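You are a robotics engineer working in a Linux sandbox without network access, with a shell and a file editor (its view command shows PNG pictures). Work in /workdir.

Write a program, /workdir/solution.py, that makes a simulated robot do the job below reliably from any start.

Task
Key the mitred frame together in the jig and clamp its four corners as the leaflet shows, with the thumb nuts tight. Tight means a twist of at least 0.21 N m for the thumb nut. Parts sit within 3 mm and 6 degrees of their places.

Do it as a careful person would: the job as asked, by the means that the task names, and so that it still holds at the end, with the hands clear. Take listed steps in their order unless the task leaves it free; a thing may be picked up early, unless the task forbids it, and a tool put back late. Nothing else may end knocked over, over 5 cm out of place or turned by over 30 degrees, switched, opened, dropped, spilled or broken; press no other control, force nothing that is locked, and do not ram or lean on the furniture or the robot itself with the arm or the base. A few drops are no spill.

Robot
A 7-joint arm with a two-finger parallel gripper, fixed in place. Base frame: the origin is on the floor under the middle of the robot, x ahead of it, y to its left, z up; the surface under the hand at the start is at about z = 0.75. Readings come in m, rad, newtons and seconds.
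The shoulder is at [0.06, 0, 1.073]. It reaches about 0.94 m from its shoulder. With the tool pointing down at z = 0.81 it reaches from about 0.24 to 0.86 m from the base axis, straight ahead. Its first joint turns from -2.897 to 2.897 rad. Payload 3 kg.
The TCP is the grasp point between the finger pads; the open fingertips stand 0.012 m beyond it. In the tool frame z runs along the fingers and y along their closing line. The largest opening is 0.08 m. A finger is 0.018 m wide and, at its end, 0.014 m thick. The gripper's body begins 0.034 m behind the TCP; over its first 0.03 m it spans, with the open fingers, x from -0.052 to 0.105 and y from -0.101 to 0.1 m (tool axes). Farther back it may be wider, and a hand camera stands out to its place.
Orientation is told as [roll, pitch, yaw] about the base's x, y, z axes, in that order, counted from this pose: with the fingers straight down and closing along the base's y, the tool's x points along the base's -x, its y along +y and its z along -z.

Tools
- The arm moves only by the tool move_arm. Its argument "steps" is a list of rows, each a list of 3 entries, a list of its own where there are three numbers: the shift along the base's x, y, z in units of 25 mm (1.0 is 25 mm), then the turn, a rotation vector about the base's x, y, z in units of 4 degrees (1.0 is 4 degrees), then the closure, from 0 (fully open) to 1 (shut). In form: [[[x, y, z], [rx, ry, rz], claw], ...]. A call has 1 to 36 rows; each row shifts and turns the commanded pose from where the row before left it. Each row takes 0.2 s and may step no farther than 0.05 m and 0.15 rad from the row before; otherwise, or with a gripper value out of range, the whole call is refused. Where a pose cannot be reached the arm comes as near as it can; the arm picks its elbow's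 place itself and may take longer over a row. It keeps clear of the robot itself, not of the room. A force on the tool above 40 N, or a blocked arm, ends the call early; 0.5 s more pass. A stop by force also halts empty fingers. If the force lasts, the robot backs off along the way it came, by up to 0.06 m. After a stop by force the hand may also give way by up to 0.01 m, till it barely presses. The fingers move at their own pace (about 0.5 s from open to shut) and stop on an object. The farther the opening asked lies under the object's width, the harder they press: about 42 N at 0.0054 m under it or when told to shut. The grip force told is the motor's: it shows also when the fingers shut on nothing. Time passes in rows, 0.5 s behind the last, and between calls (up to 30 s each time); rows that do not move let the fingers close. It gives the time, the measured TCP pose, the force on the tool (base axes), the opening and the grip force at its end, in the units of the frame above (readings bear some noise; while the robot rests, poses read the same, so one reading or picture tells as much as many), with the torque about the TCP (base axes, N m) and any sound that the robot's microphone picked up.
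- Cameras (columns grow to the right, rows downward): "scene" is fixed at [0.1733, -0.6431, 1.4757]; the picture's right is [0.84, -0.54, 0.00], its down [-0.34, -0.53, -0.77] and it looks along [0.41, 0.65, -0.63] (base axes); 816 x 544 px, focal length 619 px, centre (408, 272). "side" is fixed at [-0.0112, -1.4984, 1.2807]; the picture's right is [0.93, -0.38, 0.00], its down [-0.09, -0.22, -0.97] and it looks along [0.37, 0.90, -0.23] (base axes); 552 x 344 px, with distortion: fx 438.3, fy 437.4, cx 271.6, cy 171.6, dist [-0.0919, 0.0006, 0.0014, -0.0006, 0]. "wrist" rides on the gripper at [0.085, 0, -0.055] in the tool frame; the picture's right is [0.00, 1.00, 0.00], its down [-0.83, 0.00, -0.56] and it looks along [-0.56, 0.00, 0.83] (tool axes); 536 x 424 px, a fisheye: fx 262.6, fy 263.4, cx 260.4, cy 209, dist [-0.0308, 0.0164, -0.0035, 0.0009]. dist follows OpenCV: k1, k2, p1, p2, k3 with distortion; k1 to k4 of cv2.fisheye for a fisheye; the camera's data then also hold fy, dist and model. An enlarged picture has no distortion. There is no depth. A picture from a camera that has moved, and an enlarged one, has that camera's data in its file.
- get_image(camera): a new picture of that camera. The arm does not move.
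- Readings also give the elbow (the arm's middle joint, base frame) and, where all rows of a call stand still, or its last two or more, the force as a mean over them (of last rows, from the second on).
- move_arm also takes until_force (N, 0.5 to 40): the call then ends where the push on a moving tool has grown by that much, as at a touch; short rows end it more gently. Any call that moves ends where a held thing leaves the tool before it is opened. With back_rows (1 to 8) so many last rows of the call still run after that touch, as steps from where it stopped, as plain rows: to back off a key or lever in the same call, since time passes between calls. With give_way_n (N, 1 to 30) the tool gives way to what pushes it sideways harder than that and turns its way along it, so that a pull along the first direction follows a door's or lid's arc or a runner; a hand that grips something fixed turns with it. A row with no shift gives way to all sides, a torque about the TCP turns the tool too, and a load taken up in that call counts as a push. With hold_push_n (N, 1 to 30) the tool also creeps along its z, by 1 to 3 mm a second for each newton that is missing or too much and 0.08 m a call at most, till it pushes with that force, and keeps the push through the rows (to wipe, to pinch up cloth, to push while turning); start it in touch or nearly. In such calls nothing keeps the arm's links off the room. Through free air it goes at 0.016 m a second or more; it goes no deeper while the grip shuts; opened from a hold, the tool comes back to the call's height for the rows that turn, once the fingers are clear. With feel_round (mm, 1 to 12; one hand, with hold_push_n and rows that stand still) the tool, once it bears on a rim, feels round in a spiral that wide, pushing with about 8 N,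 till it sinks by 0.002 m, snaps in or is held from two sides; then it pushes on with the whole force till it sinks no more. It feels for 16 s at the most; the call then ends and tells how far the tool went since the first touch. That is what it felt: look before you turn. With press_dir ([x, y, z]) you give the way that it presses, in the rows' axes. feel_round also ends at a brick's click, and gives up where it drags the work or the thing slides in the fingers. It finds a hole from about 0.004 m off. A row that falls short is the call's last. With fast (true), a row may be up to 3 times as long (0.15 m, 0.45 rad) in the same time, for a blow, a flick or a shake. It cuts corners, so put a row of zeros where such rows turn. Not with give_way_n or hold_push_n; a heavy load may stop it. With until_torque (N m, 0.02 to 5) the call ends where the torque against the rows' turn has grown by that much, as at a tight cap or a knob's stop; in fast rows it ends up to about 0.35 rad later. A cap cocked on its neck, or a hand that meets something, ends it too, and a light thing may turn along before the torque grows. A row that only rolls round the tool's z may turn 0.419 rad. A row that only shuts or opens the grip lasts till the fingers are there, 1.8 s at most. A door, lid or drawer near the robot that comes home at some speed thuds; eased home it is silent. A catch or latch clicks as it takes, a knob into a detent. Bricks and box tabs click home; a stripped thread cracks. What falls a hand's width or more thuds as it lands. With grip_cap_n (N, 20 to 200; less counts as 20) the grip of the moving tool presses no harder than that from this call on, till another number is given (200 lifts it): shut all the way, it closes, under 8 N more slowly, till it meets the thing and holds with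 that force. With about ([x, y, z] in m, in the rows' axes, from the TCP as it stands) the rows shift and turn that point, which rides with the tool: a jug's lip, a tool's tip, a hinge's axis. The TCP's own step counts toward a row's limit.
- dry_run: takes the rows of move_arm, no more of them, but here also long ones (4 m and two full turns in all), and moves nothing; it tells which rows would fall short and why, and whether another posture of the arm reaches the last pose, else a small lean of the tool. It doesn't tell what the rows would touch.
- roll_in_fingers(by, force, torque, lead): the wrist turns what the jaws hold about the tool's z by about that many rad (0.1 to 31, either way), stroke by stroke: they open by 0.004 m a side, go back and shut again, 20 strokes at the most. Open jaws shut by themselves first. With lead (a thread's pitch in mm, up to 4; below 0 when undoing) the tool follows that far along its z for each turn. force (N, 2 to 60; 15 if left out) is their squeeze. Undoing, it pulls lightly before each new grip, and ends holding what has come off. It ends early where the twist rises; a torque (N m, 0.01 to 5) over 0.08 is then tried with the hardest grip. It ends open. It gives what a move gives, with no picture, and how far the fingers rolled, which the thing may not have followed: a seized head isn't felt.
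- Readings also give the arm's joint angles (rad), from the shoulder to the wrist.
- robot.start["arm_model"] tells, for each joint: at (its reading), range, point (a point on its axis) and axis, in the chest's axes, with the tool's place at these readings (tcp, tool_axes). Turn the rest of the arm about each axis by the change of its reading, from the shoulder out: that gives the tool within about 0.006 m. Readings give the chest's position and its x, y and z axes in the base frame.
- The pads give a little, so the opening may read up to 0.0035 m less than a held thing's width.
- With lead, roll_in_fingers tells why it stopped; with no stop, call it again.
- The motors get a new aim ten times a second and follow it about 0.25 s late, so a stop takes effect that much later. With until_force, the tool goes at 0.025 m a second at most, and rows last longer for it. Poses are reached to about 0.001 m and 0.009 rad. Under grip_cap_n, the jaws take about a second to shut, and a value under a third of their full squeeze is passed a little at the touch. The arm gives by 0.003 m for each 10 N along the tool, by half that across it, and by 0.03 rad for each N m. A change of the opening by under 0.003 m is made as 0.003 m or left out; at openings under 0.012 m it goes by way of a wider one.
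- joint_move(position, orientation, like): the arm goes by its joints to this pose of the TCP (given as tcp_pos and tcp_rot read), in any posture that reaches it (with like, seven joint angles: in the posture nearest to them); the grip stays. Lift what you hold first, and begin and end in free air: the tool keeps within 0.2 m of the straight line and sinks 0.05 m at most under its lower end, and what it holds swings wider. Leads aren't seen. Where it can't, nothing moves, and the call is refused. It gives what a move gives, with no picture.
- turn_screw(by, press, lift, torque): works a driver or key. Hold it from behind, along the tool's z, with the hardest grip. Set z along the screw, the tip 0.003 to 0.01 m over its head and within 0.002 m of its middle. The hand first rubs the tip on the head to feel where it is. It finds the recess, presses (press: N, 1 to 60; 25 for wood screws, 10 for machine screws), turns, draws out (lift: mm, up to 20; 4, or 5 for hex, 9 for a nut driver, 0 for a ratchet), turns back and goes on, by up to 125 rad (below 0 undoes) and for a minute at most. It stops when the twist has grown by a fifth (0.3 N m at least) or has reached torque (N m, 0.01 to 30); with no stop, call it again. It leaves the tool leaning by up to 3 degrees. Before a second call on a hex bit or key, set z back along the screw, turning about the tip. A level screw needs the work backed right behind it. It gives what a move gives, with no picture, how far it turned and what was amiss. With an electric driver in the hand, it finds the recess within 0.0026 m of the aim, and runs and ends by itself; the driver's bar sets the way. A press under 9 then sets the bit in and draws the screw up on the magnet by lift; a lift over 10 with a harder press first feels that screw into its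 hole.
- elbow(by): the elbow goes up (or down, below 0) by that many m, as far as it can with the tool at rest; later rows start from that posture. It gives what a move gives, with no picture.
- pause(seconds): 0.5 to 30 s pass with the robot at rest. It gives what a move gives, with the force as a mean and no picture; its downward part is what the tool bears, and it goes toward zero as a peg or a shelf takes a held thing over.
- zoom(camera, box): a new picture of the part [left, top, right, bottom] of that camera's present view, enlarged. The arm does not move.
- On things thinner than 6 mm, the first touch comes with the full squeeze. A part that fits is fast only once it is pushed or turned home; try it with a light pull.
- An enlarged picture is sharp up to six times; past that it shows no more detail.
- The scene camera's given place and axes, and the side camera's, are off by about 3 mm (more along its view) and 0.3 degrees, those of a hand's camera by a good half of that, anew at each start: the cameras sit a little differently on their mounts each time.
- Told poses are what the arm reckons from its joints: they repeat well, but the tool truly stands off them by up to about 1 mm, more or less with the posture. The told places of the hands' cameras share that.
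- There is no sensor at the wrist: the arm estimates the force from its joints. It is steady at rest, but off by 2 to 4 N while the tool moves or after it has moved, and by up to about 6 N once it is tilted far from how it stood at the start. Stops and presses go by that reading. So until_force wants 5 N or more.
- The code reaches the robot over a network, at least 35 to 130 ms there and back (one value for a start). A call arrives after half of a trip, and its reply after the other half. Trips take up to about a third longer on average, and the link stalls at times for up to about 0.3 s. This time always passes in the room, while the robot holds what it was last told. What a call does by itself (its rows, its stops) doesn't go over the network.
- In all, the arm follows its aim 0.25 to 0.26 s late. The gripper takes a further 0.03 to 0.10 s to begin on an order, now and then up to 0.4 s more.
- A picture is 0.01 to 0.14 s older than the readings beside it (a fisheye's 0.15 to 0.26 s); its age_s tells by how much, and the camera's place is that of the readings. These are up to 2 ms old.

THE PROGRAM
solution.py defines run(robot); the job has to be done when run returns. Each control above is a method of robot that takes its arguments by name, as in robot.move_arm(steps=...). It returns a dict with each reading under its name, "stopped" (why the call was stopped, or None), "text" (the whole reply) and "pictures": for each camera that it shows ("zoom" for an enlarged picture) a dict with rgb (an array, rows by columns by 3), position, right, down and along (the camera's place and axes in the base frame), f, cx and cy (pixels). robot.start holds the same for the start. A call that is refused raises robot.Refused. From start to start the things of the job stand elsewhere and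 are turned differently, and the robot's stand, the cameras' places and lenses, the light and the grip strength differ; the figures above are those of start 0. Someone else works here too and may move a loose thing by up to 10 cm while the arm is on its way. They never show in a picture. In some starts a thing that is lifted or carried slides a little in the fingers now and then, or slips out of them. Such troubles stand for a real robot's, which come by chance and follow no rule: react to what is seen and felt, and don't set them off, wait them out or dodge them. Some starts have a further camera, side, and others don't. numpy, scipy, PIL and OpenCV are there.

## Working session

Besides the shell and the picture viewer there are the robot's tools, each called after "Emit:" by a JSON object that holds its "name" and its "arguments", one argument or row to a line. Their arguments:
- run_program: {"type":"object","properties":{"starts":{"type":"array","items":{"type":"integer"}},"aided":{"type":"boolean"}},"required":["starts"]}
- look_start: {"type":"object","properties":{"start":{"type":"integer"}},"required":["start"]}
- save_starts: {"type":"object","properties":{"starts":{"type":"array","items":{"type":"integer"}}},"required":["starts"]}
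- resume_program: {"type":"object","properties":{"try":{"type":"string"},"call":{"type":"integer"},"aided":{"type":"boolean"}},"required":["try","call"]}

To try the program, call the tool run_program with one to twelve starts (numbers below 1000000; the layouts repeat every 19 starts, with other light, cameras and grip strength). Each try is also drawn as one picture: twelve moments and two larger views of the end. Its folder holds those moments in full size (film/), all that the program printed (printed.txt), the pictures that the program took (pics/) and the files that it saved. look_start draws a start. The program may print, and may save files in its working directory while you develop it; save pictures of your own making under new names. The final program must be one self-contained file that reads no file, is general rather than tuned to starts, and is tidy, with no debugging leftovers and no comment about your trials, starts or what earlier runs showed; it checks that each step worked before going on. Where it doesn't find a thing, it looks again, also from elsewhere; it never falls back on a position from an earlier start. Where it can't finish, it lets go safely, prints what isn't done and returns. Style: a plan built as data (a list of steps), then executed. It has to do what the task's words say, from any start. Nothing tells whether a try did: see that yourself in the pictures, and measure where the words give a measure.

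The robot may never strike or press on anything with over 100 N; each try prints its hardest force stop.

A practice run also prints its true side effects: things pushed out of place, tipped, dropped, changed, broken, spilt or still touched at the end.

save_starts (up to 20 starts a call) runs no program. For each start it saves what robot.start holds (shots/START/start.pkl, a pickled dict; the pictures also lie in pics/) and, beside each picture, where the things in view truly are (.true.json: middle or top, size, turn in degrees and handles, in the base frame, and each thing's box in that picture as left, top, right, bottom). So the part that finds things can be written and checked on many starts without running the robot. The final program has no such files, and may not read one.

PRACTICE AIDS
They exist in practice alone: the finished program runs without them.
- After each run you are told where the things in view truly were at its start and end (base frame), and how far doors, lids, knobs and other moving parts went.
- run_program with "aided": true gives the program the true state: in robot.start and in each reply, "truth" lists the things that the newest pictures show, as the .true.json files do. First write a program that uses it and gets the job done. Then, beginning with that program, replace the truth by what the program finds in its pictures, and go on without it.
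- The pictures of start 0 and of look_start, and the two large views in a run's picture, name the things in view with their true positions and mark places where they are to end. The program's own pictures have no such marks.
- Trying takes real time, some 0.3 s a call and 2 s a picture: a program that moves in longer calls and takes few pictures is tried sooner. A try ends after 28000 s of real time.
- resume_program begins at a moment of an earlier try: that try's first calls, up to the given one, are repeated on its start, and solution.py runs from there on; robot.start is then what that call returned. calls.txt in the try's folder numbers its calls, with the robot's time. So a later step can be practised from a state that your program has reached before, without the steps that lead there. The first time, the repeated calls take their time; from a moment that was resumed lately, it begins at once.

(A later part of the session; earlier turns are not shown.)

```bash
cd /workdir; cat src/a_geom.py src/b_parts.py
```

```text
import itertools
from dataclasses import dataclass
from functools import cached_property
from typing import Callable

import cv2
import numpy as np
from scipy.spatial import cKDTree
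from scipy.spatial.transform import Rotation

MM = 1e-3
DEG = np.pi / 180
UP = np.array([0.0, 0.0, 1.0])


# --------------------------------------------------------------------------- poses

def turn(vector):
    """The rotation matrix of a rotation vector."""
    return cv2.Rodrigues(np.asarray(vector, float))[0]


def turn_between(a, b):
    """The rotation vector, in base axes, that takes pose a to pose b."""
    return Rotation.from_matrix(b[:3, :3] @ a[:3, :3].T).as_rotvec()


def frame(place=(0, 0, 0), axes=None):
    pose = np.eye(4)
    pose[:3, 3] = place
    if axes is not None:
        pose[:3, :3] = axes
    return pose


def flat(x, y, z, yaw=0.0):
    return frame((x, y, z), turn((0, 0, yaw)))


def inverse(pose):
    return frame(-pose[:3, :3].T @ pose[:3, 3], pose[:3, :3].T)


def carry(pose, points):
    return np.asarray(points) @ pose[:3, :3].T + pose[:3, 3]


def shifted(pose, by):
    return frame(pose[:3, 3] + by, pose[:3, :3])


def raised(pose, by):
    return shifted(pose, UP * by)


def yaw_of(pose):
    return np.arctan2(pose[1, 0], pose[0, 0])


def wrap(angle, period=2 * np.pi):
    return (angle + period / 2) % period - period / 2


def unit(vectors):
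    return vectors / np.linalg.norm(vectors, axis=-1, keepdims=True)


def grid(*axes):
    return np.stack(np.meshgrid(*axes, indexing="ij"), -1).reshape(-1, len(axes))


def span(half, step):
    count = int(round(half / step))
    return np.arange(-count, count + 1) * step


# --------------------------------------------------------------------------- shapes

@dataclass
class Prism:
    """An upright prism over a polygon. A bore has edges but hides nothing."""
    outline: np.ndarray
    low: float
    high: float
    smooth: bool = False
    bore: bool = False

    def __post_init__(self):
        outline = np.asarray(self.outline, float)
        x, y = outline.T
        anticlockwise = x @ np.roll(y, -1) > y @ np.roll(x, -1)
        self.outline = outline if anticlockwise != self.bore else outline[::-1]
        self.sides = np.roll(self.outline, -1, 0) - self.outline

    def crossings(self, starts, ways):
        """Where each ray of the plane crosses each side (in units of its way), or NaN."""
        sx, sy = self.sides.T
        wx, wy = self.outline[:, 0] - starts[:, :1], self.outline[:, 1] - starts[:, 1:2]
        below = ways[:, :1] * sy - ways[:, 1:2] * sx + 1e-18
        along, on_side = (wx * sy - wy * sx) / below, (wx * ways[:, 1:2] - wy * ways[:, :1]) / below
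        return np.where((on_side >= 0) & (on_side < 1) & (along > 0), along, np.nan)

    def holds(self, points):
        hits = self.crossings(points[:, :2], np.tile([0.8, 0.61], (len(points), 1)))
        return (np.isfinite(hits).sum(1) % 2 == 1) & (points[:, 2] > self.low) & (points[:, 2] < self.high)

    def hides(self, points, eye):
        ways = eye - points
        ends = (np.array([self.low + 2e-5, self.high - 2e-5]) - points[:, 2:]) / (ways[:, 2:] + 1e-12)
        first, last = ends.min(1).clip(0, 1), ends.max(1).clip(0, 1)
        hits = self.crossings(points[:, :2] + ways[:, :2] * first[:, None], ways[:, :2] * (last - first)[:, None])
        return (last > first) & ((hits < 1).any(1) | (np.isfinite(hits).sum(1) % 2 == 1))

    def edges(self, step):
        """Rows of: point, direction, the normals of the two faces there, and whether it is a sharp edge."""
        normals = np.c_[unit(self.sides)[:, ::-1] * [1, -1], np.zeros(len(self.sides))]
        rows = []
        for i, (corner, side) in enumerate(zip(self.outline, self.sides)):
            count = max(1, int(np.linalg.norm(side) / step))
            for share in (np.arange(count) + 0.5) / count:
                for z, cap in ((self.low, -UP), (self.high, UP)):
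                    rows.append([*(corner + side * share), z, *unit(side), 0, *normals[i], *cap, 1])
            count = 0 if self.bore else int((self.high - self.low) / step)
            for share in (np.arange(count) + 0.5) / max(count, 1):
                z = self.low + (self.high - self.low) * share
                rows.append([*corner, z, *UP, *normals[i], *normals[i - 1], not self.smooth])
        return np.array(rows)


class Shape:
    """A rigid body made of prisms, with points strewn along its edges, which are rounded a little."""

    def __init__(self, prisms, step=2 * MM, rounding=0.0):
        self.rounding = rounding
        self.solids = [prism for prism in prisms if not prism.bore]
        rows = []
        for prism in prisms:
            edges = prism.edges(step)
            beyond = edges[:, :3] + (edges[:, 9:12] - edges[:, 6:9]) * 0.1 * MM
            flush = self.holds(beyond) & (edges[:, 5] == 0)
            rows.append(edges[~flush])
        self.points, self.directions, self.face_a, self.face_b, sharp = np.split(np.vstack(rows), [3, 6, 9, 12], 1)
        self.sharp = sharp[:, 0] > 0
        self.corners = np.array([(*corner, z) for prism in self.solids
                                 for corner in prism.outline for z in (prism.low, prism.high)])
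        self.extents = np.c_[self.corners.min(0), self.corners.max(0)]
        self.middle = self.extents.mean(1)
        self.radius = np.linalg.norm(self.corners - self.middle, axis=1).max()

    @cached_property
    def bulk(self):
        """Points along its edges and all through it."""
        inside = grid(*(np.linspace(low + 1e-4, high - 1e-4, int((high - low) / (8 * MM)) + 2)
                        for low, high in self.extents))
        return np.vstack([self.points, inside[self.holds(inside)]])

    def holds(self, points):
        return np.any([prism.holds(points) for prism in self.solids], 0)

    def hides(self, points, eye):
        """Which of the points it hides from the eye."""
        ways = unit(eye - points)
        near = np.linalg.norm(np.cross(self.middle - points, ways), axis=1) < self.radius
        if near.any():
            starts = points[near] + ways[near] * 0.5 * MM
            near[near] = np.any([prism.hides(starts, eye) for prism in self.solids], 0)
        return near

    def seen_from(self, eye):
        """The edge points that show from there, their directions, and which of them are on the outline."""
        to_eye = unit(eye - self.points)
        a, b = (to_eye * self.face_a).sum(1), (to_eye * self.face_b).sum(1)
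        outline = (a > 0) != (b > 0)
        chosen = outline | ((np.minimum(a, b) > 0.12) & self.sharp)
        chosen[chosen] = ~self.hides(self.points[chosen], eye)
        face_a, face_b = self.face_a[chosen], self.face_b[chosen]
        to_axis = -(face_a + face_b) / (1 + (face_a * face_b).sum(1, keepdims=True))
        grazed = unit(face_a * abs(b[chosen, None]) + face_b * abs(a[chosen, None]))
        points = self.points[chosen] + (to_axis + grazed) * self.rounding
        return points, self.directions[chosen], outline[chosen]


def box(x, y, z):
    return Prism([(x[0], y[0]), (x[1], y[0]), (x[1], y[1]), (x[0], y[1])], *z)


def ring(radius, at=(0, 0), count=24):
    angles = np.arange(count) * 2 * np.pi / count
    return at + np.c_[np.cos(angles), np.sin(angles)] * np.reshape(radius, (-1, 1))


def mirrored(half, axis):
    """A closed outline from one half of it and that half's mirror image."""
    half = np.array(half, float)
    other = half[::-1] * np.where(np.arange(2) == axis, -1, 1)
    return np.vstack([half, other[abs(other[:, axis]) > 1e-9]])


# --------------------------------------------------------------------------- the things of the job

TABLE = 0.75
PLATE = 18 * MM                      # the jig's thickness
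FENCE = 5.4 * MM                     # how high its pad and its corner fences stand
FRAME = np.array([90, 120]) * MM     # half the frame's outer size
WIDTH, THICK = 36 * MM, 18 * MM      # the moulding's section
STUD = np.array([105.6, 135.6]) * MM
STUD_TOP = 41 * MM
HOLD_DOWN_TOP = 30 * MM
CORNERS = [np.array(signs) for signs in ((1, 1), (1, -1), (-1, 1), (-1, -1))]


def moulding(half_length):
    """Lies along x with its long side towards -y; each mitre has half of a key's slot."""
    along, inward = np.array([-1, 1]) / 2 ** 0.5, np.array([-1, -1]) / 2 ** 0.5
    middle = np.array([half_length - WIDTH / 2, 0])
    slot = [middle + (along * a + inward * b) * MM for a, b in ((-4.55, 0), (-8.7, 12.4), (8.7, 12.4), (4.55, 0))]
    half = [(half_length, -WIDTH / 2), *slot, (half_length - WIDTH, WIDTH / 2)]
    return Shape([Prism(mirrored(half, 0), 0, THICK)], rounding=0.27 * MM)


def butterfly_key():
    half = np.array([(0, 4), (12, 8), (12, -8), (0, -4)]) * MM
    return Shape([Prism(mirrored(half, 0), 0, 28.75 * MM)], step=MM, rounding=0.65 * MM)


def hold_down():
    """Its bore is at the origin and its notch opens towards +x."""
    layers = (((32.5, 20), (12.5, 0), 0, 7.3), ((41.6, 20), (21.6, 0), 7.3, 18), ((41.6, 20), (37, 15.4), 18, 30))
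    prisms = [Prism(mirrored([(-22, 20), tip, notch], 1) * MM, low * MM, high * MM) for tip, notch, low, high in layers]
    return Shape(prisms + [Prism(ring(4.7 * MM), 0, HOLD_DOWN_TOP, bore=True)], rounding=0.2 * MM)


def thumb_nut():
    lobes = 14.7 * MM + 1.4 * MM * np.cos(np.arange(72) * np.pi / 6)
    return Shape([Prism(ring(lobes, count=72), 6.3 * MM, 19 * MM, smooth=True),
                  Prism(ring(10 * MM), 0, 6.3 * MM, smooth=True),
                  Prism(ring(4.4 * MM), 0, 19 * MM, bore=True)], step=1.5 * MM)


def jig_prisms():
    """The pad and the corner fences, on the plate's top."""
    legs = [(0, 0), (0, -22.3), (5.4, -22.3), (5.4, 5.4), (-22.3, 5.4), (-22.3, 0)]
    fence = (FRAME + 0.5 * MM) + np.array(legs) * MM
    x, y = FRAME - WIDTH - 0.5 * MM
    return [box((-x, x), (-y, y), (0, FENCE))] + [Prism(fence * signs, 0, FENCE) for signs in CORNERS]


JIG = Shape(jig_prisms())
JIG_PLATE = Shape([box((-0.145, 0.145), (-0.175, 0.175), (-PLATE, 0))], step=8 * MM)
STUDS = Shape([Prism(ring(4.3 * MM, STUD * signs, 12), 0, STUD_TOP, smooth=True) for signs in CORNERS])
LEAFLET = Shape([box((0, 2 * MM), (-0.21, 0.21), (0, 0.3))], step=6 * MM)
LEAFLET_LEAN = frame(axes=turn((0, 30 * DEG, 0)))
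LEAFLET_FOOT = TABLE + 3.5 * MM


@dataclass(eq=False)
class Kind:
    name: str
    count: int
    shape: Shape
    colour: str
    period: float       # turned by this much about its upright axis, it is the same
    closing: float      # the bearing, in its own axes, of the line along which it is gripped
    width: float        # its size along that line
    grip_at: tuple      # the TCP's place in its own axes
    slides: tuple       # other grips, as shifts along the tool's x

    @property
    def core(self):
        """How deep in its patch of colour its middle lies at the least."""
        return np.ptp(self.shape.extents[:2], axis=1).min() - 26 * MM


LONG = Kind("long moulding", 2, moulding(FRAME[1]), "orange", 360 * DEG, 90 * DEG, WIDTH,
            (0, 0, 20 * MM), (15, 0, 30, -15, 45, -30, -45))
SHORT = Kind("short moulding", 2, moulding(FRAME[0]), "orange", 360 * DEG, 90 * DEG, WIDTH,
             (0, 0, 20 * MM), (0, 15, -15, 30, -30))
KEY = Kind("butterfly key", 4, butterfly_key(), "dark", 180 * DEG, 0, 24 * MM, (0, 0, 31.5 * MM), (0,))
HOLD_DOWN = Kind("hold-down", 4, hold_down(), "red", 360 * DEG, 90 * DEG, 40 * MM,
                 (4 * MM, 0, 27 * MM), (0, 8, -8))
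NUT = Kind("thumb nut", 4, thumb_nut(), "dark", 60 * DEG, 90 * DEG, 28 * MM, (0, 0, 17 * MM), (0,))
KINDS = (LONG, SHORT, KEY, HOLD_DOWN, NUT)


@dataclass(eq=False)
class Part:
    kind: Kind
    pose: np.ndarray
    support: float = 0.0    # how much of its outline the last picture confirmed
    tried: tuple = ()       # where in its own axes grips on it have failed

    @property
    def body(self):
        return self.kind.shape, self.pose

    @property
    def middle(self):
        return carry(self.pose, self.kind.shape.middle)


# --------------------------------------------------------------------------- the hand

FINGERS_DOWN = np.diag([-1.0, 1.0, -1.0])
FULL_OPENING = 0.08
FINGERTIP = 12 * MM
MOUNT = frame((0.085, 0, -0.055), turn((0, -np.arctan2(0.085, 0.125), 0)) @ turn((0, 0, np.pi / 2)))
PALM = [((-24, 24), (-101, 101), (-62, -34)), ((-33, 33), (-104, 104), (-105, -62)),
        ((-53, -24), (-25, 25), (-100, -40)), ((73, 112), (-15, 15), (-88, -46)),
        ((33, 80), (-7, 7), (-110, -62)), ((-50, 50), (-95, 95), (-160, -105))]
FOREARM = np.array([((-150, 50), (-90, 90), (-52, 50))]) * MM    # from the wrist, with x away from the shoulder


def finger_boxes(opening):
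    """The fingers' extents (x, y, z) in tool axes: first the two tips, then their two shanks."""
    return [np.array([(-wide, wide), sorted(side * (opening / MM / 2 + np.array(thick))), long]) * MM
            for wide, thick, long in ((9, (0, 14), (-9, 12)), (10.5, (5, 26), (-36, -9))) for side in (1, -1)]


def hand_shape(opening):
    """What the hand hides from its own camera."""
    grown = np.array([-1, 1]) * 1.2 * MM
    fingers = [box(*(extents + grown)) for extents in finger_boxes(opening)]
    return Shape(fingers + [box((-0.021, 0.021), (-0.105, 0.105), (-0.06, -0.0355))], step=1)


def hand_boxes(opening):
    return np.array([*np.array(PALM) * MM, *finger_boxes(opening)])


# --------------------------------------------------------------------------- where the parts go

@dataclass(eq=False)
class Slot:
    name: str
    kind: Kind
    place: np.ndarray   # the part's pose in the jig's axes
    rim: float          # how far above its place the part can first strike something
    play: float         # how well it has to be lined up
    short: float = 2 * MM   # how far above its place it may stop when it is let down


def make_slots():
    """All slots, in the leaflet's order."""
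    x, y = FRAME - WIDTH / 2
    eased = frame((0, -0.2 * MM, 0))
    slots = [Slot("far long moulding", LONG, flat(x, 0, 0, 90 * DEG) @ eased, FENCE, 0.5 * MM),
             Slot("near long moulding", LONG, flat(-x, 0, 0, -90 * DEG) @ eased, FENCE, 0.5 * MM),
             Slot("left short moulding", SHORT, flat(0, y, 0, 180 * DEG) @ eased, THICK, 0.5 * MM),
             Slot("right short moulding", SHORT, flat(0, -y, 0, 0) @ eased, THICK, 0.5 * MM)]
    for kind, at, z, yaw, rim, play in ((KEY, np.array([x, y]), 0, 90 * DEG, THICK, 0.35 * MM),
                                        (HOLD_DOWN, STUD + 0.2 * MM, 0, 180 * DEG, STUD_TOP, 0.4 * MM),
                                        (NUT, STUD, HOLD_DOWN_TOP, 0, STUD_TOP - HOLD_DOWN_TOP, 0.4 * MM)):
        for signs, corner in zip(CORNERS, ("far left", "far right", "near left", "near right")):
            place = flat(*at * signs, z, np.arctan2(signs[1], signs[0]) + yaw)
            slots.append(Slot(f"{corner} {kind.name}", kind, place, rim, play, (9 if kind is NUT else 2) * MM))
    return slots


SLOTS = make_slots()
```

```bash
cd /workdir; cat src/c_vision.py
```

```text
# --------------------------------------------------------------------------- pictures

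class View:
    """A picture and the camera that took it; the pose's axes are right, down and along."""

    def __init__(self, rgb, pose, focal, centre, fisheye=None, hand=None, opening=FULL_OPENING):
        self.rgb, self.pose, self.fisheye = rgb, pose, fisheye
        self.focal, self.centre = np.array(focal, float), np.array(centre, float)
        self.size = np.array(rgb.shape[1::-1])
        self.hand, self.opening = hand, opening
        self.blur = float(np.clip(0.6 + focal[0] / 3000, 0.7, 1.3))

    @property
    def eye(self):
        return self.pose[:3, 3]

    @cached_property
    def smooth(self):
        return cv2.GaussianBlur(self.rgb.astype(np.float32), (0, 0), self.blur)

    @cached_property
    def grain(self):
        """The usual size of a slope in the picture where there is no edge."""
        return max(0.3, float(np.percentile(np.linalg.norm(np.diff(self.smooth[::5], axis=1), axis=2), 40)))

    @cached_property
    def fingers(self):
        return hand_shape(self.opening)

    def project(self, points):
        local = (np.asarray(points) - self.eye) @ self.pose[:3, :3]
        if self.fisheye is None:
            return local[..., :2] / np.maximum(local[..., 2:], 1e-4) * self.focal + self.centre
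        off_axis = np.linalg.norm(local[..., :2], axis=-1, keepdims=True) + 1e-12
        angle = np.arctan2(off_axis, local[..., 2:]).clip(0, 1.6)
        bent = angle * np.polyval([*self.fisheye[::-1], 1], angle ** 2)
        return local[..., :2] / off_axis * bent * self.focal + self.centre

    def motion(self, points):
        """The points' pixels, and how these move (2 by 3) as the points do."""
        pixels = self.project(points)
        return pixels, np.stack([self.project(points + step) - pixels for step in np.eye(3) * 1e-5], -1) / 1e-5

    def scale(self, point):
        """Pixels to the metre at a point."""
        return float(np.sqrt(np.prod(np.linalg.svd(self.motion(np.array([point]))[1][0], compute_uv=False))))

    def covers(self, points):
        pixels = self.project(points)
        inside = ((pixels > 4) & (pixels < self.size - 4)).all(-1)
        if self.fisheye is not None:
            inside &= np.linalg.norm((pixels - self.centre) / self.focal, axis=-1) < 1.0
        return inside

    def shows(self, points, hiders=()):
        """Which points are in the picture, with neither the hand nor a hider (shape, pose) before them."""
        seen = self.covers(points)
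        for shape, pose in [*hiders, (self.fingers, self.hand)]:
            back = inverse(pose)
            seen[seen] = ~shape.hides(carry(back, points[seen]), carry(back, self.eye))
        return seen

    def edges(self, shape, pose, hiders=(), most=500, creases=True):
        """The body's edge points that show, their directions, and which of them are on its outline."""
        points, directions, outline = shape.seen_from(carry(inverse(pose), self.eye))
        points = carry(pose, points)
        keep = np.flatnonzero(self.shows(points, hiders) & (outline | creases))
        keep = keep[np.linspace(0, len(keep) - 1, min(most, len(keep))).astype(int)]
        return points[keep], directions[keep] @ pose[:3, :3].T, outline[keep]


def sample(image, pixels):
    pixels = (pixels - 0.5).astype(np.float32)
    return cv2.remap(image, pixels[..., 0], pixels[..., 1], cv2.INTER_LINEAR, borderMode=cv2.BORDER_REPLICATE)


def across(motion, directions):
    """Unit vectors of the picture, along and across edges of these directions."""
    along = unit(np.einsum("nij,nj->ni", motion, directions) + 1e-12)
    return along, along[:, ::-1] * [1, -1]


# --------------------------------------------------------------------------- fitting shapes to pictures

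@dataclass
class Marks:
    """Edge points of a model, each with how far along its normal the picture has that edge."""
    points: np.ndarray
    normals: np.ndarray
    offsets: np.ndarray     # NaN where no edge was found
    pixel: np.ndarray       # the size of a pixel there
    outline: np.ndarray

    def levers(self, pivot):
        """How the offsets change as the body shifts and turns in the pivot's axes."""
        axes = pivot[:3, :3]
        return np.c_[self.normals @ axes, np.cross(self.points - pivot[:3, 3], self.normals) @ axes]

    @staticmethod
    def joined(several):
        return Marks(*(np.concatenate(column) for column in zip(*(vars(marks).values() for marks in several))))


def find_edges(view, points, directions, outline, reach):
    """Looks across each edge, as far as reach, for the picture's edge."""
    if not len(points):
        return Marks(points, points, np.zeros(0), np.zeros(0), outline)
    pixels, motion = view.motion(points)
    along, normal = across(motion, directions)
    gain = np.einsum("ni,nij->nj", normal, motion)
    pixel = 1 / np.linalg.norm(gain, axis=1)
    limit = np.clip(reach / pixel, 2.0, 40.0)[:, None]
    steps, asides = span(limit.max() + 4, 0.5), span(4.5, 1.5) * view.blur
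    line = pixels[:, None] + normal[:, None] * steps[:, None]
    strips = np.array([sample(view.smooth, line + along[:, None] * aside) for aside in asides])
    profile, askew = strips.mean(0), np.linalg.norm(np.tensordot(asides / (asides @ asides), strips, 1), axis=2)
    slope = np.linalg.norm(profile[:, 2:] - profile[:, :-2], axis=2)
    before, here, after, steps = slope[:, 5:-7], slope[:, 6:-6], slope[:, 7:-5], steps[7:-7]
    clearness = here - np.minimum(slope[:, :-12], slope[:, 12:]) - 2 * askew[:, 7:-7]
    peaks = (here >= before) & (here > after) & (clearness > 1.4 * view.grain) & (abs(steps) <= limit)
    merit = peaks * np.sqrt(abs(clearness)) * np.exp(-0.7 * (steps / limit) ** 2)
    best = (np.arange(len(points)), merit.argmax(1))
    finer = 0.25 * (before[best] - after[best]) / np.minimum(before[best] - 2 * here[best] + after[best], -1e-6)
    offsets = np.where(merit[best] > 0, (steps[best[1]] + finer) * pixel, np.nan)
    return Marks(points, gain * pixel[:, None], offsets, pixel, outline)


def settle_on(marks, levers, spread, so_far, reach):
    """The small move that lays the marks on their edges; it sets outliers aside and heeds the spread."""
    found = np.isfinite(marks.offsets)
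    levers, offsets, pixel = levers[found] * spread, marks.offsets[found], marks.pixel[found]
    trust = np.where(marks.outline[found], 1, 0.3) / (0.4 * pixel + 0.05 * MM) ** 2 / 8
    so_far = so_far / np.maximum(spread, 1e-12)
    step = np.zeros(len(spread))
    for tolerance in np.geomspace(reach, max(reach / 4, 0.3 * MM), 6):
        weights = trust / (1 + ((offsets - levers @ step) / np.maximum(tolerance, 0.7 * pixel)) ** 2) ** 2
        normal = levers.T @ (levers * weights[:, None]) + np.eye(len(spread))
        step = np.linalg.solve(normal, levers.T @ (weights * offsets) - so_far)
    return step * spread


def nudge(pivot, move):
    """The motion, in the base frame, of a shift and a turn that are given in the pivot's axes."""
    return pivot @ frame(move[:3], turn(move[3:])) @ inverse(pivot)


def leeway(x=0, y=0, z=0, roll=0, pitch=0, yaw=0):
    """How far a pose may be off, from mm and degrees."""
    return np.array([x * MM, y * MM, z * MM, roll * DEG, pitch * DEG, yaw * DEG])


def mark_bodies(views, bodies, hiders, reach, creases):
    return Marks.joined([find_edges(view, *view.edges(*body, [*hiders, *bodies[:i], *bodies[i + 1:]],
                                                      creases=creases), reach)
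                         for view in views for i, body in enumerate(bodies)])


def support_of(views, bodies, hiders=()):
    """The share of the bodies' outline that the pictures confirm."""
    marks = mark_bodies(views, bodies, hiders, 0.8 * MM, False)
    close = abs(marks.offsets) < np.maximum(0.35 * MM, 0.9 * marks.pixel)
    return close.sum() / max(len(close), 25)


def fit(views, bodies, pivot, spread, hiders=(), reach=2 * MM):
    """The motion that lays the bodies (shape, pose), moved as one, on the pictures, and its support."""
    move = np.zeros(6)
    for reach in [*np.geomspace(reach, 0.6 * MM, 4), 0.5 * MM]:
        moved = [(shape, nudge(pivot, move) @ pose) for shape, pose in bodies]
        marks = mark_bodies(views, moved, hiders, reach, reach < 0.7 * MM)
        move += settle_on(marks, marks.levers(shifted(pivot, pivot[:3, :3] @ move[:3])), spread, move, reach)
    motion = nudge(pivot, move)
    return motion, support_of(views, [(shape, motion @ pose) for shape, pose in bodies], hiders)


def edge_field(image, blur, floor):
    """For each pixel, twice the bearing of the edge there, as a vector that is the longer the clearer it is."""
    image = cv2.GaussianBlur(image.astype(np.float32), (0, 0), max(0.6, blur / 2))
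    dy, dx = (slope.reshape(*image.shape[:2], -1) for slope in np.gradient(image, axis=(0, 1)))
    xx, yy, xy = (dx * dx).sum(2), (dy * dy).sum(2), (dx * dy).sum(2)
    strength = xx + yy + (floor / max(1.0, blur)) ** 2
    return cv2.GaussianBlur(np.dstack([(xx - yy) / strength, 2 * xy / strength]), (0, 0), max(0.5, blur / 2))


def scan(view, edges, shape, poses, shifts, hiders=(), best=3):
    """Tries each pose at each shift against an edge field; gives the best poses, each at its best shift."""
    found = []
    for pose in poses:
        points, directions, _ = view.edges(shape, pose, hiders, most=90, creases=False)
        if len(points) < 15:
            continue
        x, y = across(view.motion(points)[1], directions)[1].T
        there = sample(edges, view.project(points + shifts[:, None]))
        scores = np.einsum("snk,nk->s", there, np.c_[x * x - y * y, 2 * x * y]) / len(points)
        found.append((scores.max(), shifted(pose, shifts[scores.argmax()])))
    return [pose for _, pose in sorted(found, key=lambda entry: -entry[0])[:best]]


def fit_lying(views, shape, pose, hiders=(), reach=2 * MM):
    """Fits a body that keeps its height and lies as it does; gives (support, pose)."""
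    pivot = frame(carry(pose, shape.middle))
    motion, support = fit(views, [(shape, pose)], pivot, leeway(5, 5, yaw=10), hiders, reach)
    return support, motion @ pose


def spun(shape, pose, angle):
    """The pose turned about the upright through the body's middle."""
    return nudge(frame(carry(pose, shape.middle)), leeway(yaw=angle / DEG)) @ pose


def search_lying(view, shape, pose, shifts, swing, step, hiders=()):
    """Looks for a body at these shifts from a pose and within a swing of it; gives (support, pose)."""
    edges = edge_field(view.rgb, step * view.scale(carry(pose, shape.middle)), 6 * view.grain)
    poses = [spun(shape, pose, angle) for angle in span(swing, 1.6 * step / shape.radius)]
    fits = [fit_lying([view], shape, guess, hiders, step) for guess in scan(view, edges, shape, poses, shifts, hiders)]
    return max(fits, key=lambda entry: entry[0], default=(0.0, pose))


def square(half, step):
    return grid(span(half, step), span(half, step), [0])


def calibrate(views, jig):
    """The jig's pose and the hand camera's error, from pictures of the jig taken at several yaws."""
    spread = np.r_[leeway(10, 10, 0.3, 0.05, 0.05, 5), leeway(2, 2, 2, 0.2, 0.2, 0.2)]
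    told, move = [view.pose for view in views], np.zeros(12)
    for reach in [*np.geomspace(5 * MM, 0.6 * MM, 6), 0.6 * MM]:
        pose, error = nudge(jig, move[:6]) @ jig, frame(move[6:9], turn(move[9:]))
        for view, camera in zip(views, told):
            view.pose = camera @ error
        marks = [mark_bodies([view], [(JIG, pose)], [(STUDS, pose)], reach, False) for view in views]
        levers = np.vstack([np.c_[seen.levers(pose), -seen.levers(view.pose)] for seen, view in zip(marks, views)])
        move += settle_on(Marks.joined(marks), levers, spread, move, reach)
    return pose, error


# --------------------------------------------------------------------------- the table from above

class TopView(View):
    """A picture redrawn as if its camera looked straight down, with maps of the colours of the job."""
    CELL = 2 * MM

    def __init__(self, view, table_colour=None, reach=0.42):
        cells = int(2 * reach / self.CELL)
        depth = view.eye[2] - TABLE - 15 * MM
        ahead = view.pose[:3, 2] * [1, 1, 0] * 0.15
        middle = np.array([*view.eye[:2], TABLE + 15 * MM]) + ahead
        offsets = (np.arange(cells) + 0.5 - cells / 2) * self.CELL
        self.ground = middle + np.dstack([*np.meshgrid(offsets, -offsets), np.zeros((cells, cells))])
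        super().__init__(sample(view.rgb, view.project(self.ground)), frame(view.eye, np.diag([1.0, -1.0, -1.0])),
                         [depth / self.CELL] * 2, cells / 2 - ahead[:2] * [1, -1] / self.CELL,
                         hand=view.hand, opening=view.opening)
        self.source = view
        coarse = self.ground[2::4, 2::4]
        shown = view.shows(coarse.reshape(-1, 3)).reshape(coarse.shape[:2]).astype(np.uint8)
        self.valid = cv2.resize(cv2.erode(shown, np.ones((3, 3))), (cells, cells), interpolation=cv2.INTER_NEAREST) > 0
        self.logs = np.log(self.smooth + 8)
        self.table_colour = self.usual_colour() if table_colour is None else table_colour
        self.colours = self.sort_colours()

    def covers(self, points):
        return super().covers(points) & self.source.covers(points)

    def usual_colour(self):
        usual = self.valid & (self.logs[..., 0] - self.logs[..., 2] < 0.42)
        usual &= self.logs.mean(2) < np.percentile(self.logs.mean(2)[usual], 30) + 0.35
        return np.median(self.logs[usual], 0)

    def sort_colours(self):
        """Each colour is judged against the table's own, which takes out the camera's cast."""
        logs = self.logs - self.table_colour
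        light, redness, yellowness = logs.mean(2), logs[..., 0] - logs[..., 1], logs[..., 1] - logs[..., 2]
        colours = {"red": (redness > 0.42) & (yellowness < 0.45 * redness),
                   "orange": (redness > 0.17) & (yellowness > 0.22) & (yellowness > 0.6 * redness),
                   "green": redness < -0.2,
                   "white": (light > 0.42) & (abs(redness) < 0.2) & (yellowness < 0.14)}
        levels = np.clip(light * 60 + 128, 0, 255).astype(np.uint8)
        plain = self.valid & (light < 0.4) & ~colours["red"] & ~colours["orange"]
        around = cv2.medianBlur(np.where(plain, levels, 128).astype(np.uint8), 35)
        colours["dark"] = (levels < around - 15.0) & ~colours["red"] & ~colours["orange"]
        return {name: mask & self.valid for name, mask in colours.items()}

    def on_level(self, cells, z):
        """Where the rays through these cells meet a level."""
        return self.eye + (self.ground[cells] - self.eye) * (self.eye[2] - z) / (self.eye[2] - self.ground[0, 0, 2])

    def footprint(self, shape, pose, margin=0.0):
        """The cells that a body covers in the picture."""
        mask = np.zeros(self.valid.shape, np.uint8)
        for prism in shape.solids:
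            corners = [(*corner, z) for corner in prism.outline for z in (prism.low, prism.high)]
            pixels = self.project(carry(pose, corners)).clip(-5000, 5000)
            cv2.fillConvexPoly(mask, cv2.convexHull(pixels.astype(np.int32)), 1)
        size = 2 * int(margin / self.CELL) + 1
        return cv2.dilate(mask, cv2.getStructuringElement(cv2.MORPH_ELLIPSE, (size, size))) > 0

    def patches(self, mask, least):
        """The connected patches of a mask that have at least this area, each as a mask, the largest first."""
        mask = cv2.morphologyEx(mask.astype(np.uint8), cv2.MORPH_OPEN, np.ones((3, 3)))
        count, labels, stats, _ = cv2.connectedComponentsWithStats(mask)
        areas = stats[:, cv2.CC_STAT_AREA] * self.CELL ** 2
        return [labels == k for k in sorted(range(1, count), key=lambda k: -areas[k]) if areas[k] >= least]
```

```bash
cd /workdir; cat src/d_arm.py src/e_bench.py
```

```text
# --------------------------------------------------------------------------- the arm

SHOULDER = np.array([0.06, 0.0, 1.073])
ROLL_RANGE = (-108 * DEG, 198 * DEG)    # the hand's yaw, counted from the bearing of its place
STILL = [0.0, 0.0, 0.0]


def hand_pose(place, yaw, lean=STILL):
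    """Fingers down, turned by yaw and then leant by a level rotation vector."""
    return frame(place, turn(lean) @ turn((0, 0, yaw)) @ FINGERS_DOWN)


def bearing(place):
    return np.arctan2(place[1] - SHOULDER[1], place[0] - SHOULDER[0])


def yaw_and_lean(hand):
    """The inverse of hand_pose, with the yaw that the wrist's range has."""
    axis = np.cross(-UP, hand[:3, 2])
    lean = axis / max(np.linalg.norm(axis), 1e-9) * np.arccos(np.clip(-hand[2, 2], -1, 1))
    middle = bearing(hand[:3, 3]) + np.mean(ROLL_RANGE)
    return middle + wrap(yaw_of(turn(-lean) @ hand[:3, :3] @ FINGERS_DOWN) - middle), lean


def wrist_of(hand):
    """Where the forearm ends."""
    flange = hand[:3, 3] - 0.207 * hand[:3, 2]
    return flange + 0.088 * unit((SHOULDER - flange) @ hand[:3, :2] @ hand[:3, :2].T)


def roll_of(hand):
    return yaw_and_lean(hand)[0] - bearing(hand[:3, 3])


def reach_left(hand):
    """By how much the arm could still stretch or fold with the hand there; below 0 it cannot."""
    stretch = np.linalg.norm(wrist_of(hand) - SHOULDER)
    return min(0.719 - stretch, stretch - 0.24)


def ease_of(hand):
    """Below 0 where the arm cannot take the pose; up to 1 where it has room to spare."""
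    roll = roll_of(hand)
    return min(reach_left(hand) / 0.02, (roll - ROLL_RANGE[0]) / 0.5, (ROLL_RANGE[1] - roll) / 0.5, 1.0)


def between(start, goal, stride=0.04, swing=0.13, ease=True):
    """The poses of a straight move, the goal included, on which the wrist stays in its range."""
    (yaw_a, lean_a), (yaw_b, lean_b) = yaw_and_lean(start), yaw_and_lean(goal)
    way = goal[:3, 3] - start[:3, 3]
    turned = np.hypot(yaw_b - yaw_a, np.linalg.norm(lean_b - lean_a))
    count = max(1, int(np.ceil(max(np.linalg.norm(way) / stride, turned / swing) - 1e-6)))
    weights = np.r_[0.4, np.ones(count - 1), 0.6] if ease and count > 1 else np.ones(count)
    return [hand_pose(start[:3, 3] + way * share, yaw_a + (yaw_b - yaw_a) * share, lean_a + (lean_b - lean_a) * share)
            for share in np.cumsum(weights) / weights.sum()]


class Setback(Exception):
    """Something went wrong that another go may mend."""


class Arm:
    """The robot's controls, with all poses in the frame in which its hand camera is told."""

    def __init__(self, robot):
        self.robot, self.reading = robot, robot.start
        self.lens = robot.start["pictures"]["wrist"]
        self.camera_error = np.eye(4)   # the camera's true pose, from its told one
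        self.offset = np.zeros(3)       # the hand's place as its camera tells it, from the TCP's reading
        self.goal = self.hand           # where the rows have sent the hand; each picture sets it right
        self.closure = 0.0

    @property
    def hand(self):
        axes = Rotation.from_euler("xyz", self.reading["tcp_rot"]).as_matrix()
        return frame(self.reading["tcp_pos"] + self.offset, axes @ FINGERS_DOWN)

    @property
    def opening(self):
        return self.reading["gripper_width"]

    @property
    def twist(self):
        """How hard the thing in the fingers resists being turned clockwise."""
        return self.reading["wrist_torque"][2]

    def call(self, control, **arguments):
        """Runs a control that leaves the hand wherever it ends."""
        try:
            self.reading = control(**arguments)
        except self.robot.Refused as refusal:
            raise Setback(f"the robot refused a call ({refusal})") from refusal
        self.goal = self.hand

    def run(self, poses, rest=0, **options):
        """Goes through the poses, a row for each; tells whether it got to the end."""
        poses = [self.goal, *poses]
        rows = [[((b[:3, 3] - a[:3, 3]) / 0.025).tolist(), (turn_between(a, b) / (4 * DEG)).tolist(), self.closure]
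                for a, b in zip(poses, poses[1:])] + [[STILL, STILL, self.closure]] * rest
        for first in range(0, len(rows), 36):
            self.call(self.robot.move_arm, steps=rows[first:first + 36], **options)
            if self.reading["stopped"]:
                return False
        self.goal = poses[-1]
        return True

    def move(self, *goals):
        """Goes straight from goal to goal and comes to rest; tells whether it got to the end."""
        return self.run([pose for a, b in zip([self.goal, *goals], goals) for pose in between(a, b)], rest=2)

    def feel_to(self, goal, force=6.0):
        """A slow move that ends at a touch; tells whether it got to the goal untouched."""
        return self.run(between(self.goal, goal, 4 * MM, ease=False), until_force=force)

    def roll(self, angle, step=24 * DEG, **options):
        """Turns the hand about the upright through its TCP; tells whether it got to the end."""
        count = int(np.ceil(abs(angle) / step - 1e-6))
        pivot = frame(self.goal[:3, 3])
        return self.run([nudge(pivot, leeway(yaw=share * angle / DEG)) @ self.goal
                         for share in np.arange(1, count + 1) / count], rest=2, **options)

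    def set_opening(self, opening):
        self.closure = float(np.clip(1 - opening / FULL_OPENING, 0, 1))

    def grip(self, opening):
        self.set_opening(opening)
        self.run([], rest=1)

    def view_from(self, picture):
        told = frame(picture["position"], np.array([picture["right"], picture["down"], picture["along"]]).T)
        told[:3, :3] = Rotation.from_matrix(told[:3, :3]).as_matrix()
        hand = self.goal = told @ inverse(MOUNT)
        self.offset = hand[:3, 3] - self.reading["tcp_pos"]
        return View(picture["rgb"], told @ self.camera_error, (picture["f"], picture.get("fy", picture["f"])),
                    (picture["cx"], picture["cy"]), picture["dist"] if picture.get("model") == "fisheye" else None,
                    hand, self.opening)

    def look(self):
        return self.view_from(self.robot.get_image(camera="wrist")["pictures"]["wrist"])

    def zoom(self, points, margin=5 * MM):
        """An enlarged picture of the points and a margin round them, as far as the camera has them in view."""
        lens = self.lens
        whole = View(lens["rgb"], self.hand @ MOUNT @ self.camera_error, (lens["f"], lens["fy"]),
                     (lens["cx"], lens["cy"]), lens["dist"])
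        points = np.reshape(points, (-1, 3))
        pixels = whole.project((points[:, None] + np.vstack([np.eye(3), -np.eye(3)]) * margin).reshape(-1, 3))
        low, high = (np.clip(end, [40, 0], whole.size - [40, 30]) for end in (pixels.min(0), pixels.max(0)))
        half = np.clip((high - low).max() / 2, 32, 170)
        middle = np.clip((low + high) / 2, half, whole.size - half)
        window = [int(value) for value in (*(middle - half), *(middle + half))]
        return self.view_from(self.robot.zoom(camera="wrist", box=window)["pictures"]["zoom"])


# --------------------------------------------------------------------------- what is known of the table

class Bench:
    """The jig, the leaflet, the parts that lie about and the parts that are fitted."""

    def __init__(self):
        self.jig = self.leaflet = None
        self.loose = []
        self.fitted = {}        # for each filled slot, its part's pose in the jig's axes

    def stock(self, kind):
        return [part for part in self.loose if part.kind is kind]

    def neighbours(self, parts):
        """The other loose parts that lie within a finger's room of these."""
        points = np.vstack([carry(part.pose, part.kind.shape.bulk) for part in parts])
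        return [part for part in self.loose
                if part not in parts and gap(points, part.pose, part.kind.shape.extents[None]) < 0.024]

    def missing(self):
        """How many things are not accounted for."""
        known = [part.kind for part in self.loose] + [slot.kind for slot in self.fitted]
        return sum(max(0, kind.count - known.count(kind)) for kind in KINDS) + (self.leaflet is None)

    def assembly(self, but=None):
        return [(slot.kind.shape, self.jig @ pose) for slot, pose in self.fitted.items() if slot is not but]

    def bodies(self, but=None):
        """Everything on the table as (shape, pose), save one loose part or one slot's part."""
        fixed = [(shape, self.jig) for shape in (JIG, STUDS, JIG_PLATE)] if self.jig is not None else []
        fixed += [(LEAFLET, self.leaflet)] if self.leaflet is not None else []
        return fixed + self.assembly(but) + [part.body for part in self.loose if part is not but]

    def hiders(self, point, eye, but=None):
        """The bodies that may stand between the eye and what is round a point."""
        way = unit(eye - point)
        return [(shape, pose) for shape, pose in self.bodies(but) if shape not in (JIG, LEAFLET)
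                and np.linalg.norm(np.cross(carry(pose, shape.middle) - point, way)) < shape.radius + 0.06]

    def obstacles(self, but=None):
        return np.vstack([np.zeros((0, 3))] + [carry(pose, shape.bulk) for shape, pose in self.bodies(but)])

    def on_table(self, points):
        x, y, _ = np.moveaxis(points, -1, 0)
        return (x > 0.215) & (x < 1.07) & (abs(y - self.jig[1, 3]) < 0.615)

    def level_at(self, point):
        """How high the table or the jig's plate is there."""
        over_plate = (abs(carry(inverse(self.jig), point)[:2]) < JIG_PLATE.extents[:2, 1]).all()
        return self.jig[2, 3] if over_plate else self.jig[2, 3] - PLATE


def gap(obstacles, pose, boxes):
    """The least distance from the obstacles to boxes whose extents are given in the pose's axes."""
    local = carry(inverse(pose), obstacles)
    local = local[((local > boxes[..., 0].min(0) - 0.03) & (local < boxes[..., 1].max(0) + 0.03)).all(1), None]
    outside = np.maximum(boxes[..., 0] - local, local - boxes[..., 1]).clip(0)
    return float(np.sqrt((outside ** 2).sum(2).min(initial=0.03 ** 2)))


def room_for(obstacles, hand, opening):
    """The least distance from the obstacles to the hand and the forearm."""
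    wrist = wrist_of(hand)
    return min(gap(obstacles, hand, hand_boxes(opening)), gap(obstacles, flat(*wrist, bearing(wrist)), FOREARM))


def lowest(pose, boxes):
    return pose[2, 3] + (boxes * pose[2, :3, None]).min(2).sum(1).min()


def find_leaflet(top, jig):
    """The leaflet's pose, from the near edge of the white sheet behind the jig; None if it does not show."""
    white = top.colours["white"] & ~top.footprint(JIG_PLATE, jig, 6 * MM) & (top.ground[..., 0] > jig[0, 3])
    sheet = np.any([np.zeros_like(white), *top.patches(white, 0.002)], 0)
    rows = np.flatnonzero(sheet.any(1))
    if len(rows) < 100:
        return None
    foot = top.on_level((rows, sheet[rows].argmax(1)), LEAFLET_FOOT)

    def along_line(yaw):
        local = carry(flat(0, 0, 0, -yaw), foot)
        near = abs(local[:, :1] - local[:, 0]) < 2.5 * MM
        return local[near[near.sum(1).argmax()]]

    yaw = max(span(0.5, 0.008), key=lambda yaw: len(along_line(yaw)))
    line = along_line(yaw)
    guess = flat(0, 0, 0, yaw) @ frame((line.min(0) + line.max(0)) / 2) @ LEAFLET_LEAN
    support, pose = fit_lying([top.source], LEAFLET, guess, [(JIG_PLATE, jig)], 12 * MM)
    return pose if support > 0.5 else None


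def recognise(view, top, patch, colour, bench):
    """The part that best explains a patch of colour and an enlarged view of it, if one does."""
    middle = top.ground[patch].mean(0)
    depth = (cv2.distanceTransform(patch.astype(np.uint8), cv2.DIST_L2, 5)
             - cv2.distanceTransform((~patch).astype(np.uint8), cv2.DIST_L2, 5)) * top.CELL
    hiders = bench.hiders(middle, view.eye)
    found = []
    for kind in (kind for kind in KINDS if kind.colour == colour):
        every = 2 if kind.shape.radius > 0.05 else 1
        spots = top.ground[::every, ::every][depth[::every, ::every] > min(kind.core, depth.max() / 2)]
        if len(spots):
            guess = frame([*(middle - kind.shape.middle)[:2], bench.level_at(middle)])
            support, pose = search_lying(view, kind.shape, guess, spots - middle, kind.period / 2,
                                         every * top.CELL, hiders)
            filled = top.colours[colour][top.footprint(kind.shape, pose)].mean()
            log('  patch', colour, middle, patch.sum(), kind.name, support, filled)  #dev
            DEV.setdefault('cands', []).append((kind, pose, support, filled))  #dev
            if support > 0.55 and filled > (0.35 if colour == "dark" else 0.8):
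                found.append(Part(kind, pose, support))
    best = max(found, key=lambda part: part.support * part.kind.shape.radius ** 0.5, default=None)
    if best: snap(view, [best.body], 'id_%.2f' % best.support, hiders)  #dev
    return best


class Eyes:
    """Keeps the bench up to date with the hand's camera."""

    def __init__(self, arm, bench):
        self.arm, self.bench = arm, bench
        self.table_colour = TopView(arm.view_from(arm.lens)).table_colour

    def from_above(self):
        return TopView(self.arm.look(), self.table_colour)

    def spot_jig(self):
        """The jig's rough pose, from its green pad; None if it does not show."""
        top = self.from_above()
        for patch in top.patches(top.colours["green"], 0.008):
            guess = flat(*top.on_level(patch, TABLE + PLATE + FENCE).mean(0)[:2], TABLE + PLATE)
            support, pose = search_lying(top.source, JIG, guess, square(0.03, 3 * MM), np.pi / 2, 3 * MM)
            log('jig', support, pose[:3, 3], yaw_of(pose))  #dev
            if support > 0.5:
                return pose
        return None

    def take_stock(self, near=0.5):
        """Checks the loose parts that are in view and no farther than near, and adds those that are new."""
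        bench, top = self.bench, self.from_above()
        if bench.leaflet is None:
            bench.leaflet = find_leaflet(top, bench.jig)
        for part in list(bench.loose):
            if np.linalg.norm(part.middle - top.eye) < near and not self.still_there(part, top):
                log('gone', part.kind.name, part.middle)  #dev
                bench.loose.remove(part)
        unexplained = bench.on_table(top.ground) & (np.linalg.norm(top.ground - top.eye, axis=2) < near + 0.06)
        for shape, pose in bench.bodies():
            if shape is not JIG_PLATE:
                unexplained &= ~top.footprint(shape, pose, 4 * MM)
        for colour, least in (("orange", 30e-4), ("red", 8e-4), ("dark", 2.4e-4)):
            waiting = top.patches(top.colours[colour] & unexplained, least)
            while waiting:
                patch = waiting.pop(0)
                part = self.identify(top, patch, colour, near)
                if part:
                    bench.loose.append(part)
                    unexplained &= ~top.footprint(*part.body, 4 * MM)
                    if (patch & ~unexplained).any():
                        waiting += top.patches(patch & unexplained, least)

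    def still_there(self, part, top):
        """Whether the picture leaves it possible that the part lies where it did."""
        hiders = self.bench.hiders(part.middle, top.eye, part)
        shape, pose = part.body
        if len(top.source.edges(shape, pose, hiders, creases=False)[0]) < 0.7 * shape.seen_from(
                carry(inverse(pose), top.eye))[2].sum():
            return True
        support, pose = fit_lying([top.source], shape, pose, hiders, 3 * MM)
        log('  still', part.kind.name, support, np.linalg.norm(pose[:3, 3] - part.pose[:3, 3]) * 1e3, quiet=True)  #dev
        return support > 0.5 and np.linalg.norm(pose[:3, 3] - part.pose[:3, 3]) < 5 * MM

    def identify(self, top, patch, colour, near):
        """The part that a patch of colour shows, found in an enlarged picture; None if it shows none."""
        middle = top.ground[patch].mean(0)
        cut_off = cv2.dilate(patch.astype(np.uint8), np.ones((5, 5))) & ~top.valid
        thin = not cv2.erode(patch.astype(np.uint8), np.ones((5, 5))).any()
        if np.linalg.norm(middle - top.eye) > near or cut_off.sum() > 5 or thin:
            return None
        view = self.arm.zoom(top.ground[patch], 15 * MM)
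        dump('id', top.source, top.table_colour, patch, colour, view, self.bench)  #dev
        return recognise(view, top, patch, colour, self.bench)

    def pin_down(self, part):
        """Measures a loose part in an enlarged picture; tells whether it is there."""
        shape, pose = part.body
        view = self.arm.zoom(carry(pose, shape.corners), 8 * MM) if shape.radius < 0.05 else self.arm.look()
        hiders = self.bench.hiders(part.middle, view.eye, part)
        part.support, part.pose = search_lying(view, shape, pose, square(4 * MM, MM), 3 * DEG, MM, hiders)
        log('pin', part.kind.name, part.support, mv(part.pose @ inverse(pose), pose))  #dev
        snap(view, [part.body], 'pin', hiders)  #dev
        if part.support < 0.5:
            self.bench.loose.remove(part)
        return part in self.bench.loose

    def find_held(self, view, part):
        """The pose of the part in the hand. If it has slid, its pose in the hand's axes is set right too."""
        shape, pose = part.kind.shape, view.hand @ part.pose
        motion, support = fit([view], [(shape, pose)], view.hand, leeway(3, 1, 0.4, 0.3, 0.5, 1), reach=2.5 * MM)
        log(' held %.2f' % support, part.kind.name, mv(motion, view.hand), 'w', view.opening * 1e3)  #dev
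        dump('held', view, KINDS.index(part.kind), part.pose, self.bench)  #dev
        if support < 0.7:
            edges = edge_field(view.rgb, MM * view.scale(view.hand[:3, 3]), 6 * view.grain)
            poses = [nudge(view.hand, leeway(pitch=angle / DEG)) @ pose for angle in span(0.5, 1.6 * MM / shape.radius)]
            shifts = grid(span(12 * MM, MM), [0], np.arange(-2, 13, 2) * MM) @ view.hand[:3, :3].T
            for guess in scan(view, edges, shape, poses, shifts):
                slide, seen = fit([view], [(shape, guess)], view.hand, leeway(3, 1, 3, 0.3, 3, 1))
                log('  slid? %.2f' % seen, mv(slide @ guess @ inverse(pose), view.hand))  #dev
                if seen > support + 0.1:
                    motion, support = slide @ guess @ inverse(pose), seen - 0.1
                    part.pose = inverse(view.hand) @ motion @ pose
        return motion @ pose

    def check(self, slot):
        """Measures a fitted part against the jig."""
        bench, shape = self.bench, slot.kind.shape
        pose = bench.jig @ bench.fitted[slot]
        views = [self.arm.look()]
        if shape.radius < 0.05:
            views.append(self.arm.zoom(carry(pose, shape.corners), 25 * MM))
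        others = [(JIG, bench.jig), *bench.assembly(but=slot)]
        shift, seen = fit(views, others, pose, leeway(1.5, 1.5, 0.4, 0.03, 0.03, 0.3), [(shape, pose), (STUDS, bench.jig)])
        hiders = [(body, shift @ at) for body, at in [*others, (STUDS, bench.jig)]]
        support, found = fit_lying(views, shape, shift @ pose, hiders)
        bench.fitted[slot] = inverse(shift @ bench.jig) @ found
        log(' check', slot.name, 'jig %.2f' % seen, 'part %.2f' % support, mv(found @ inverse(shift @ pose), shift @ pose))  #dev
        snap(views[-1], [(shape, found), *hiders[:-1]], 'check', hiders[-1:])  #dev
```

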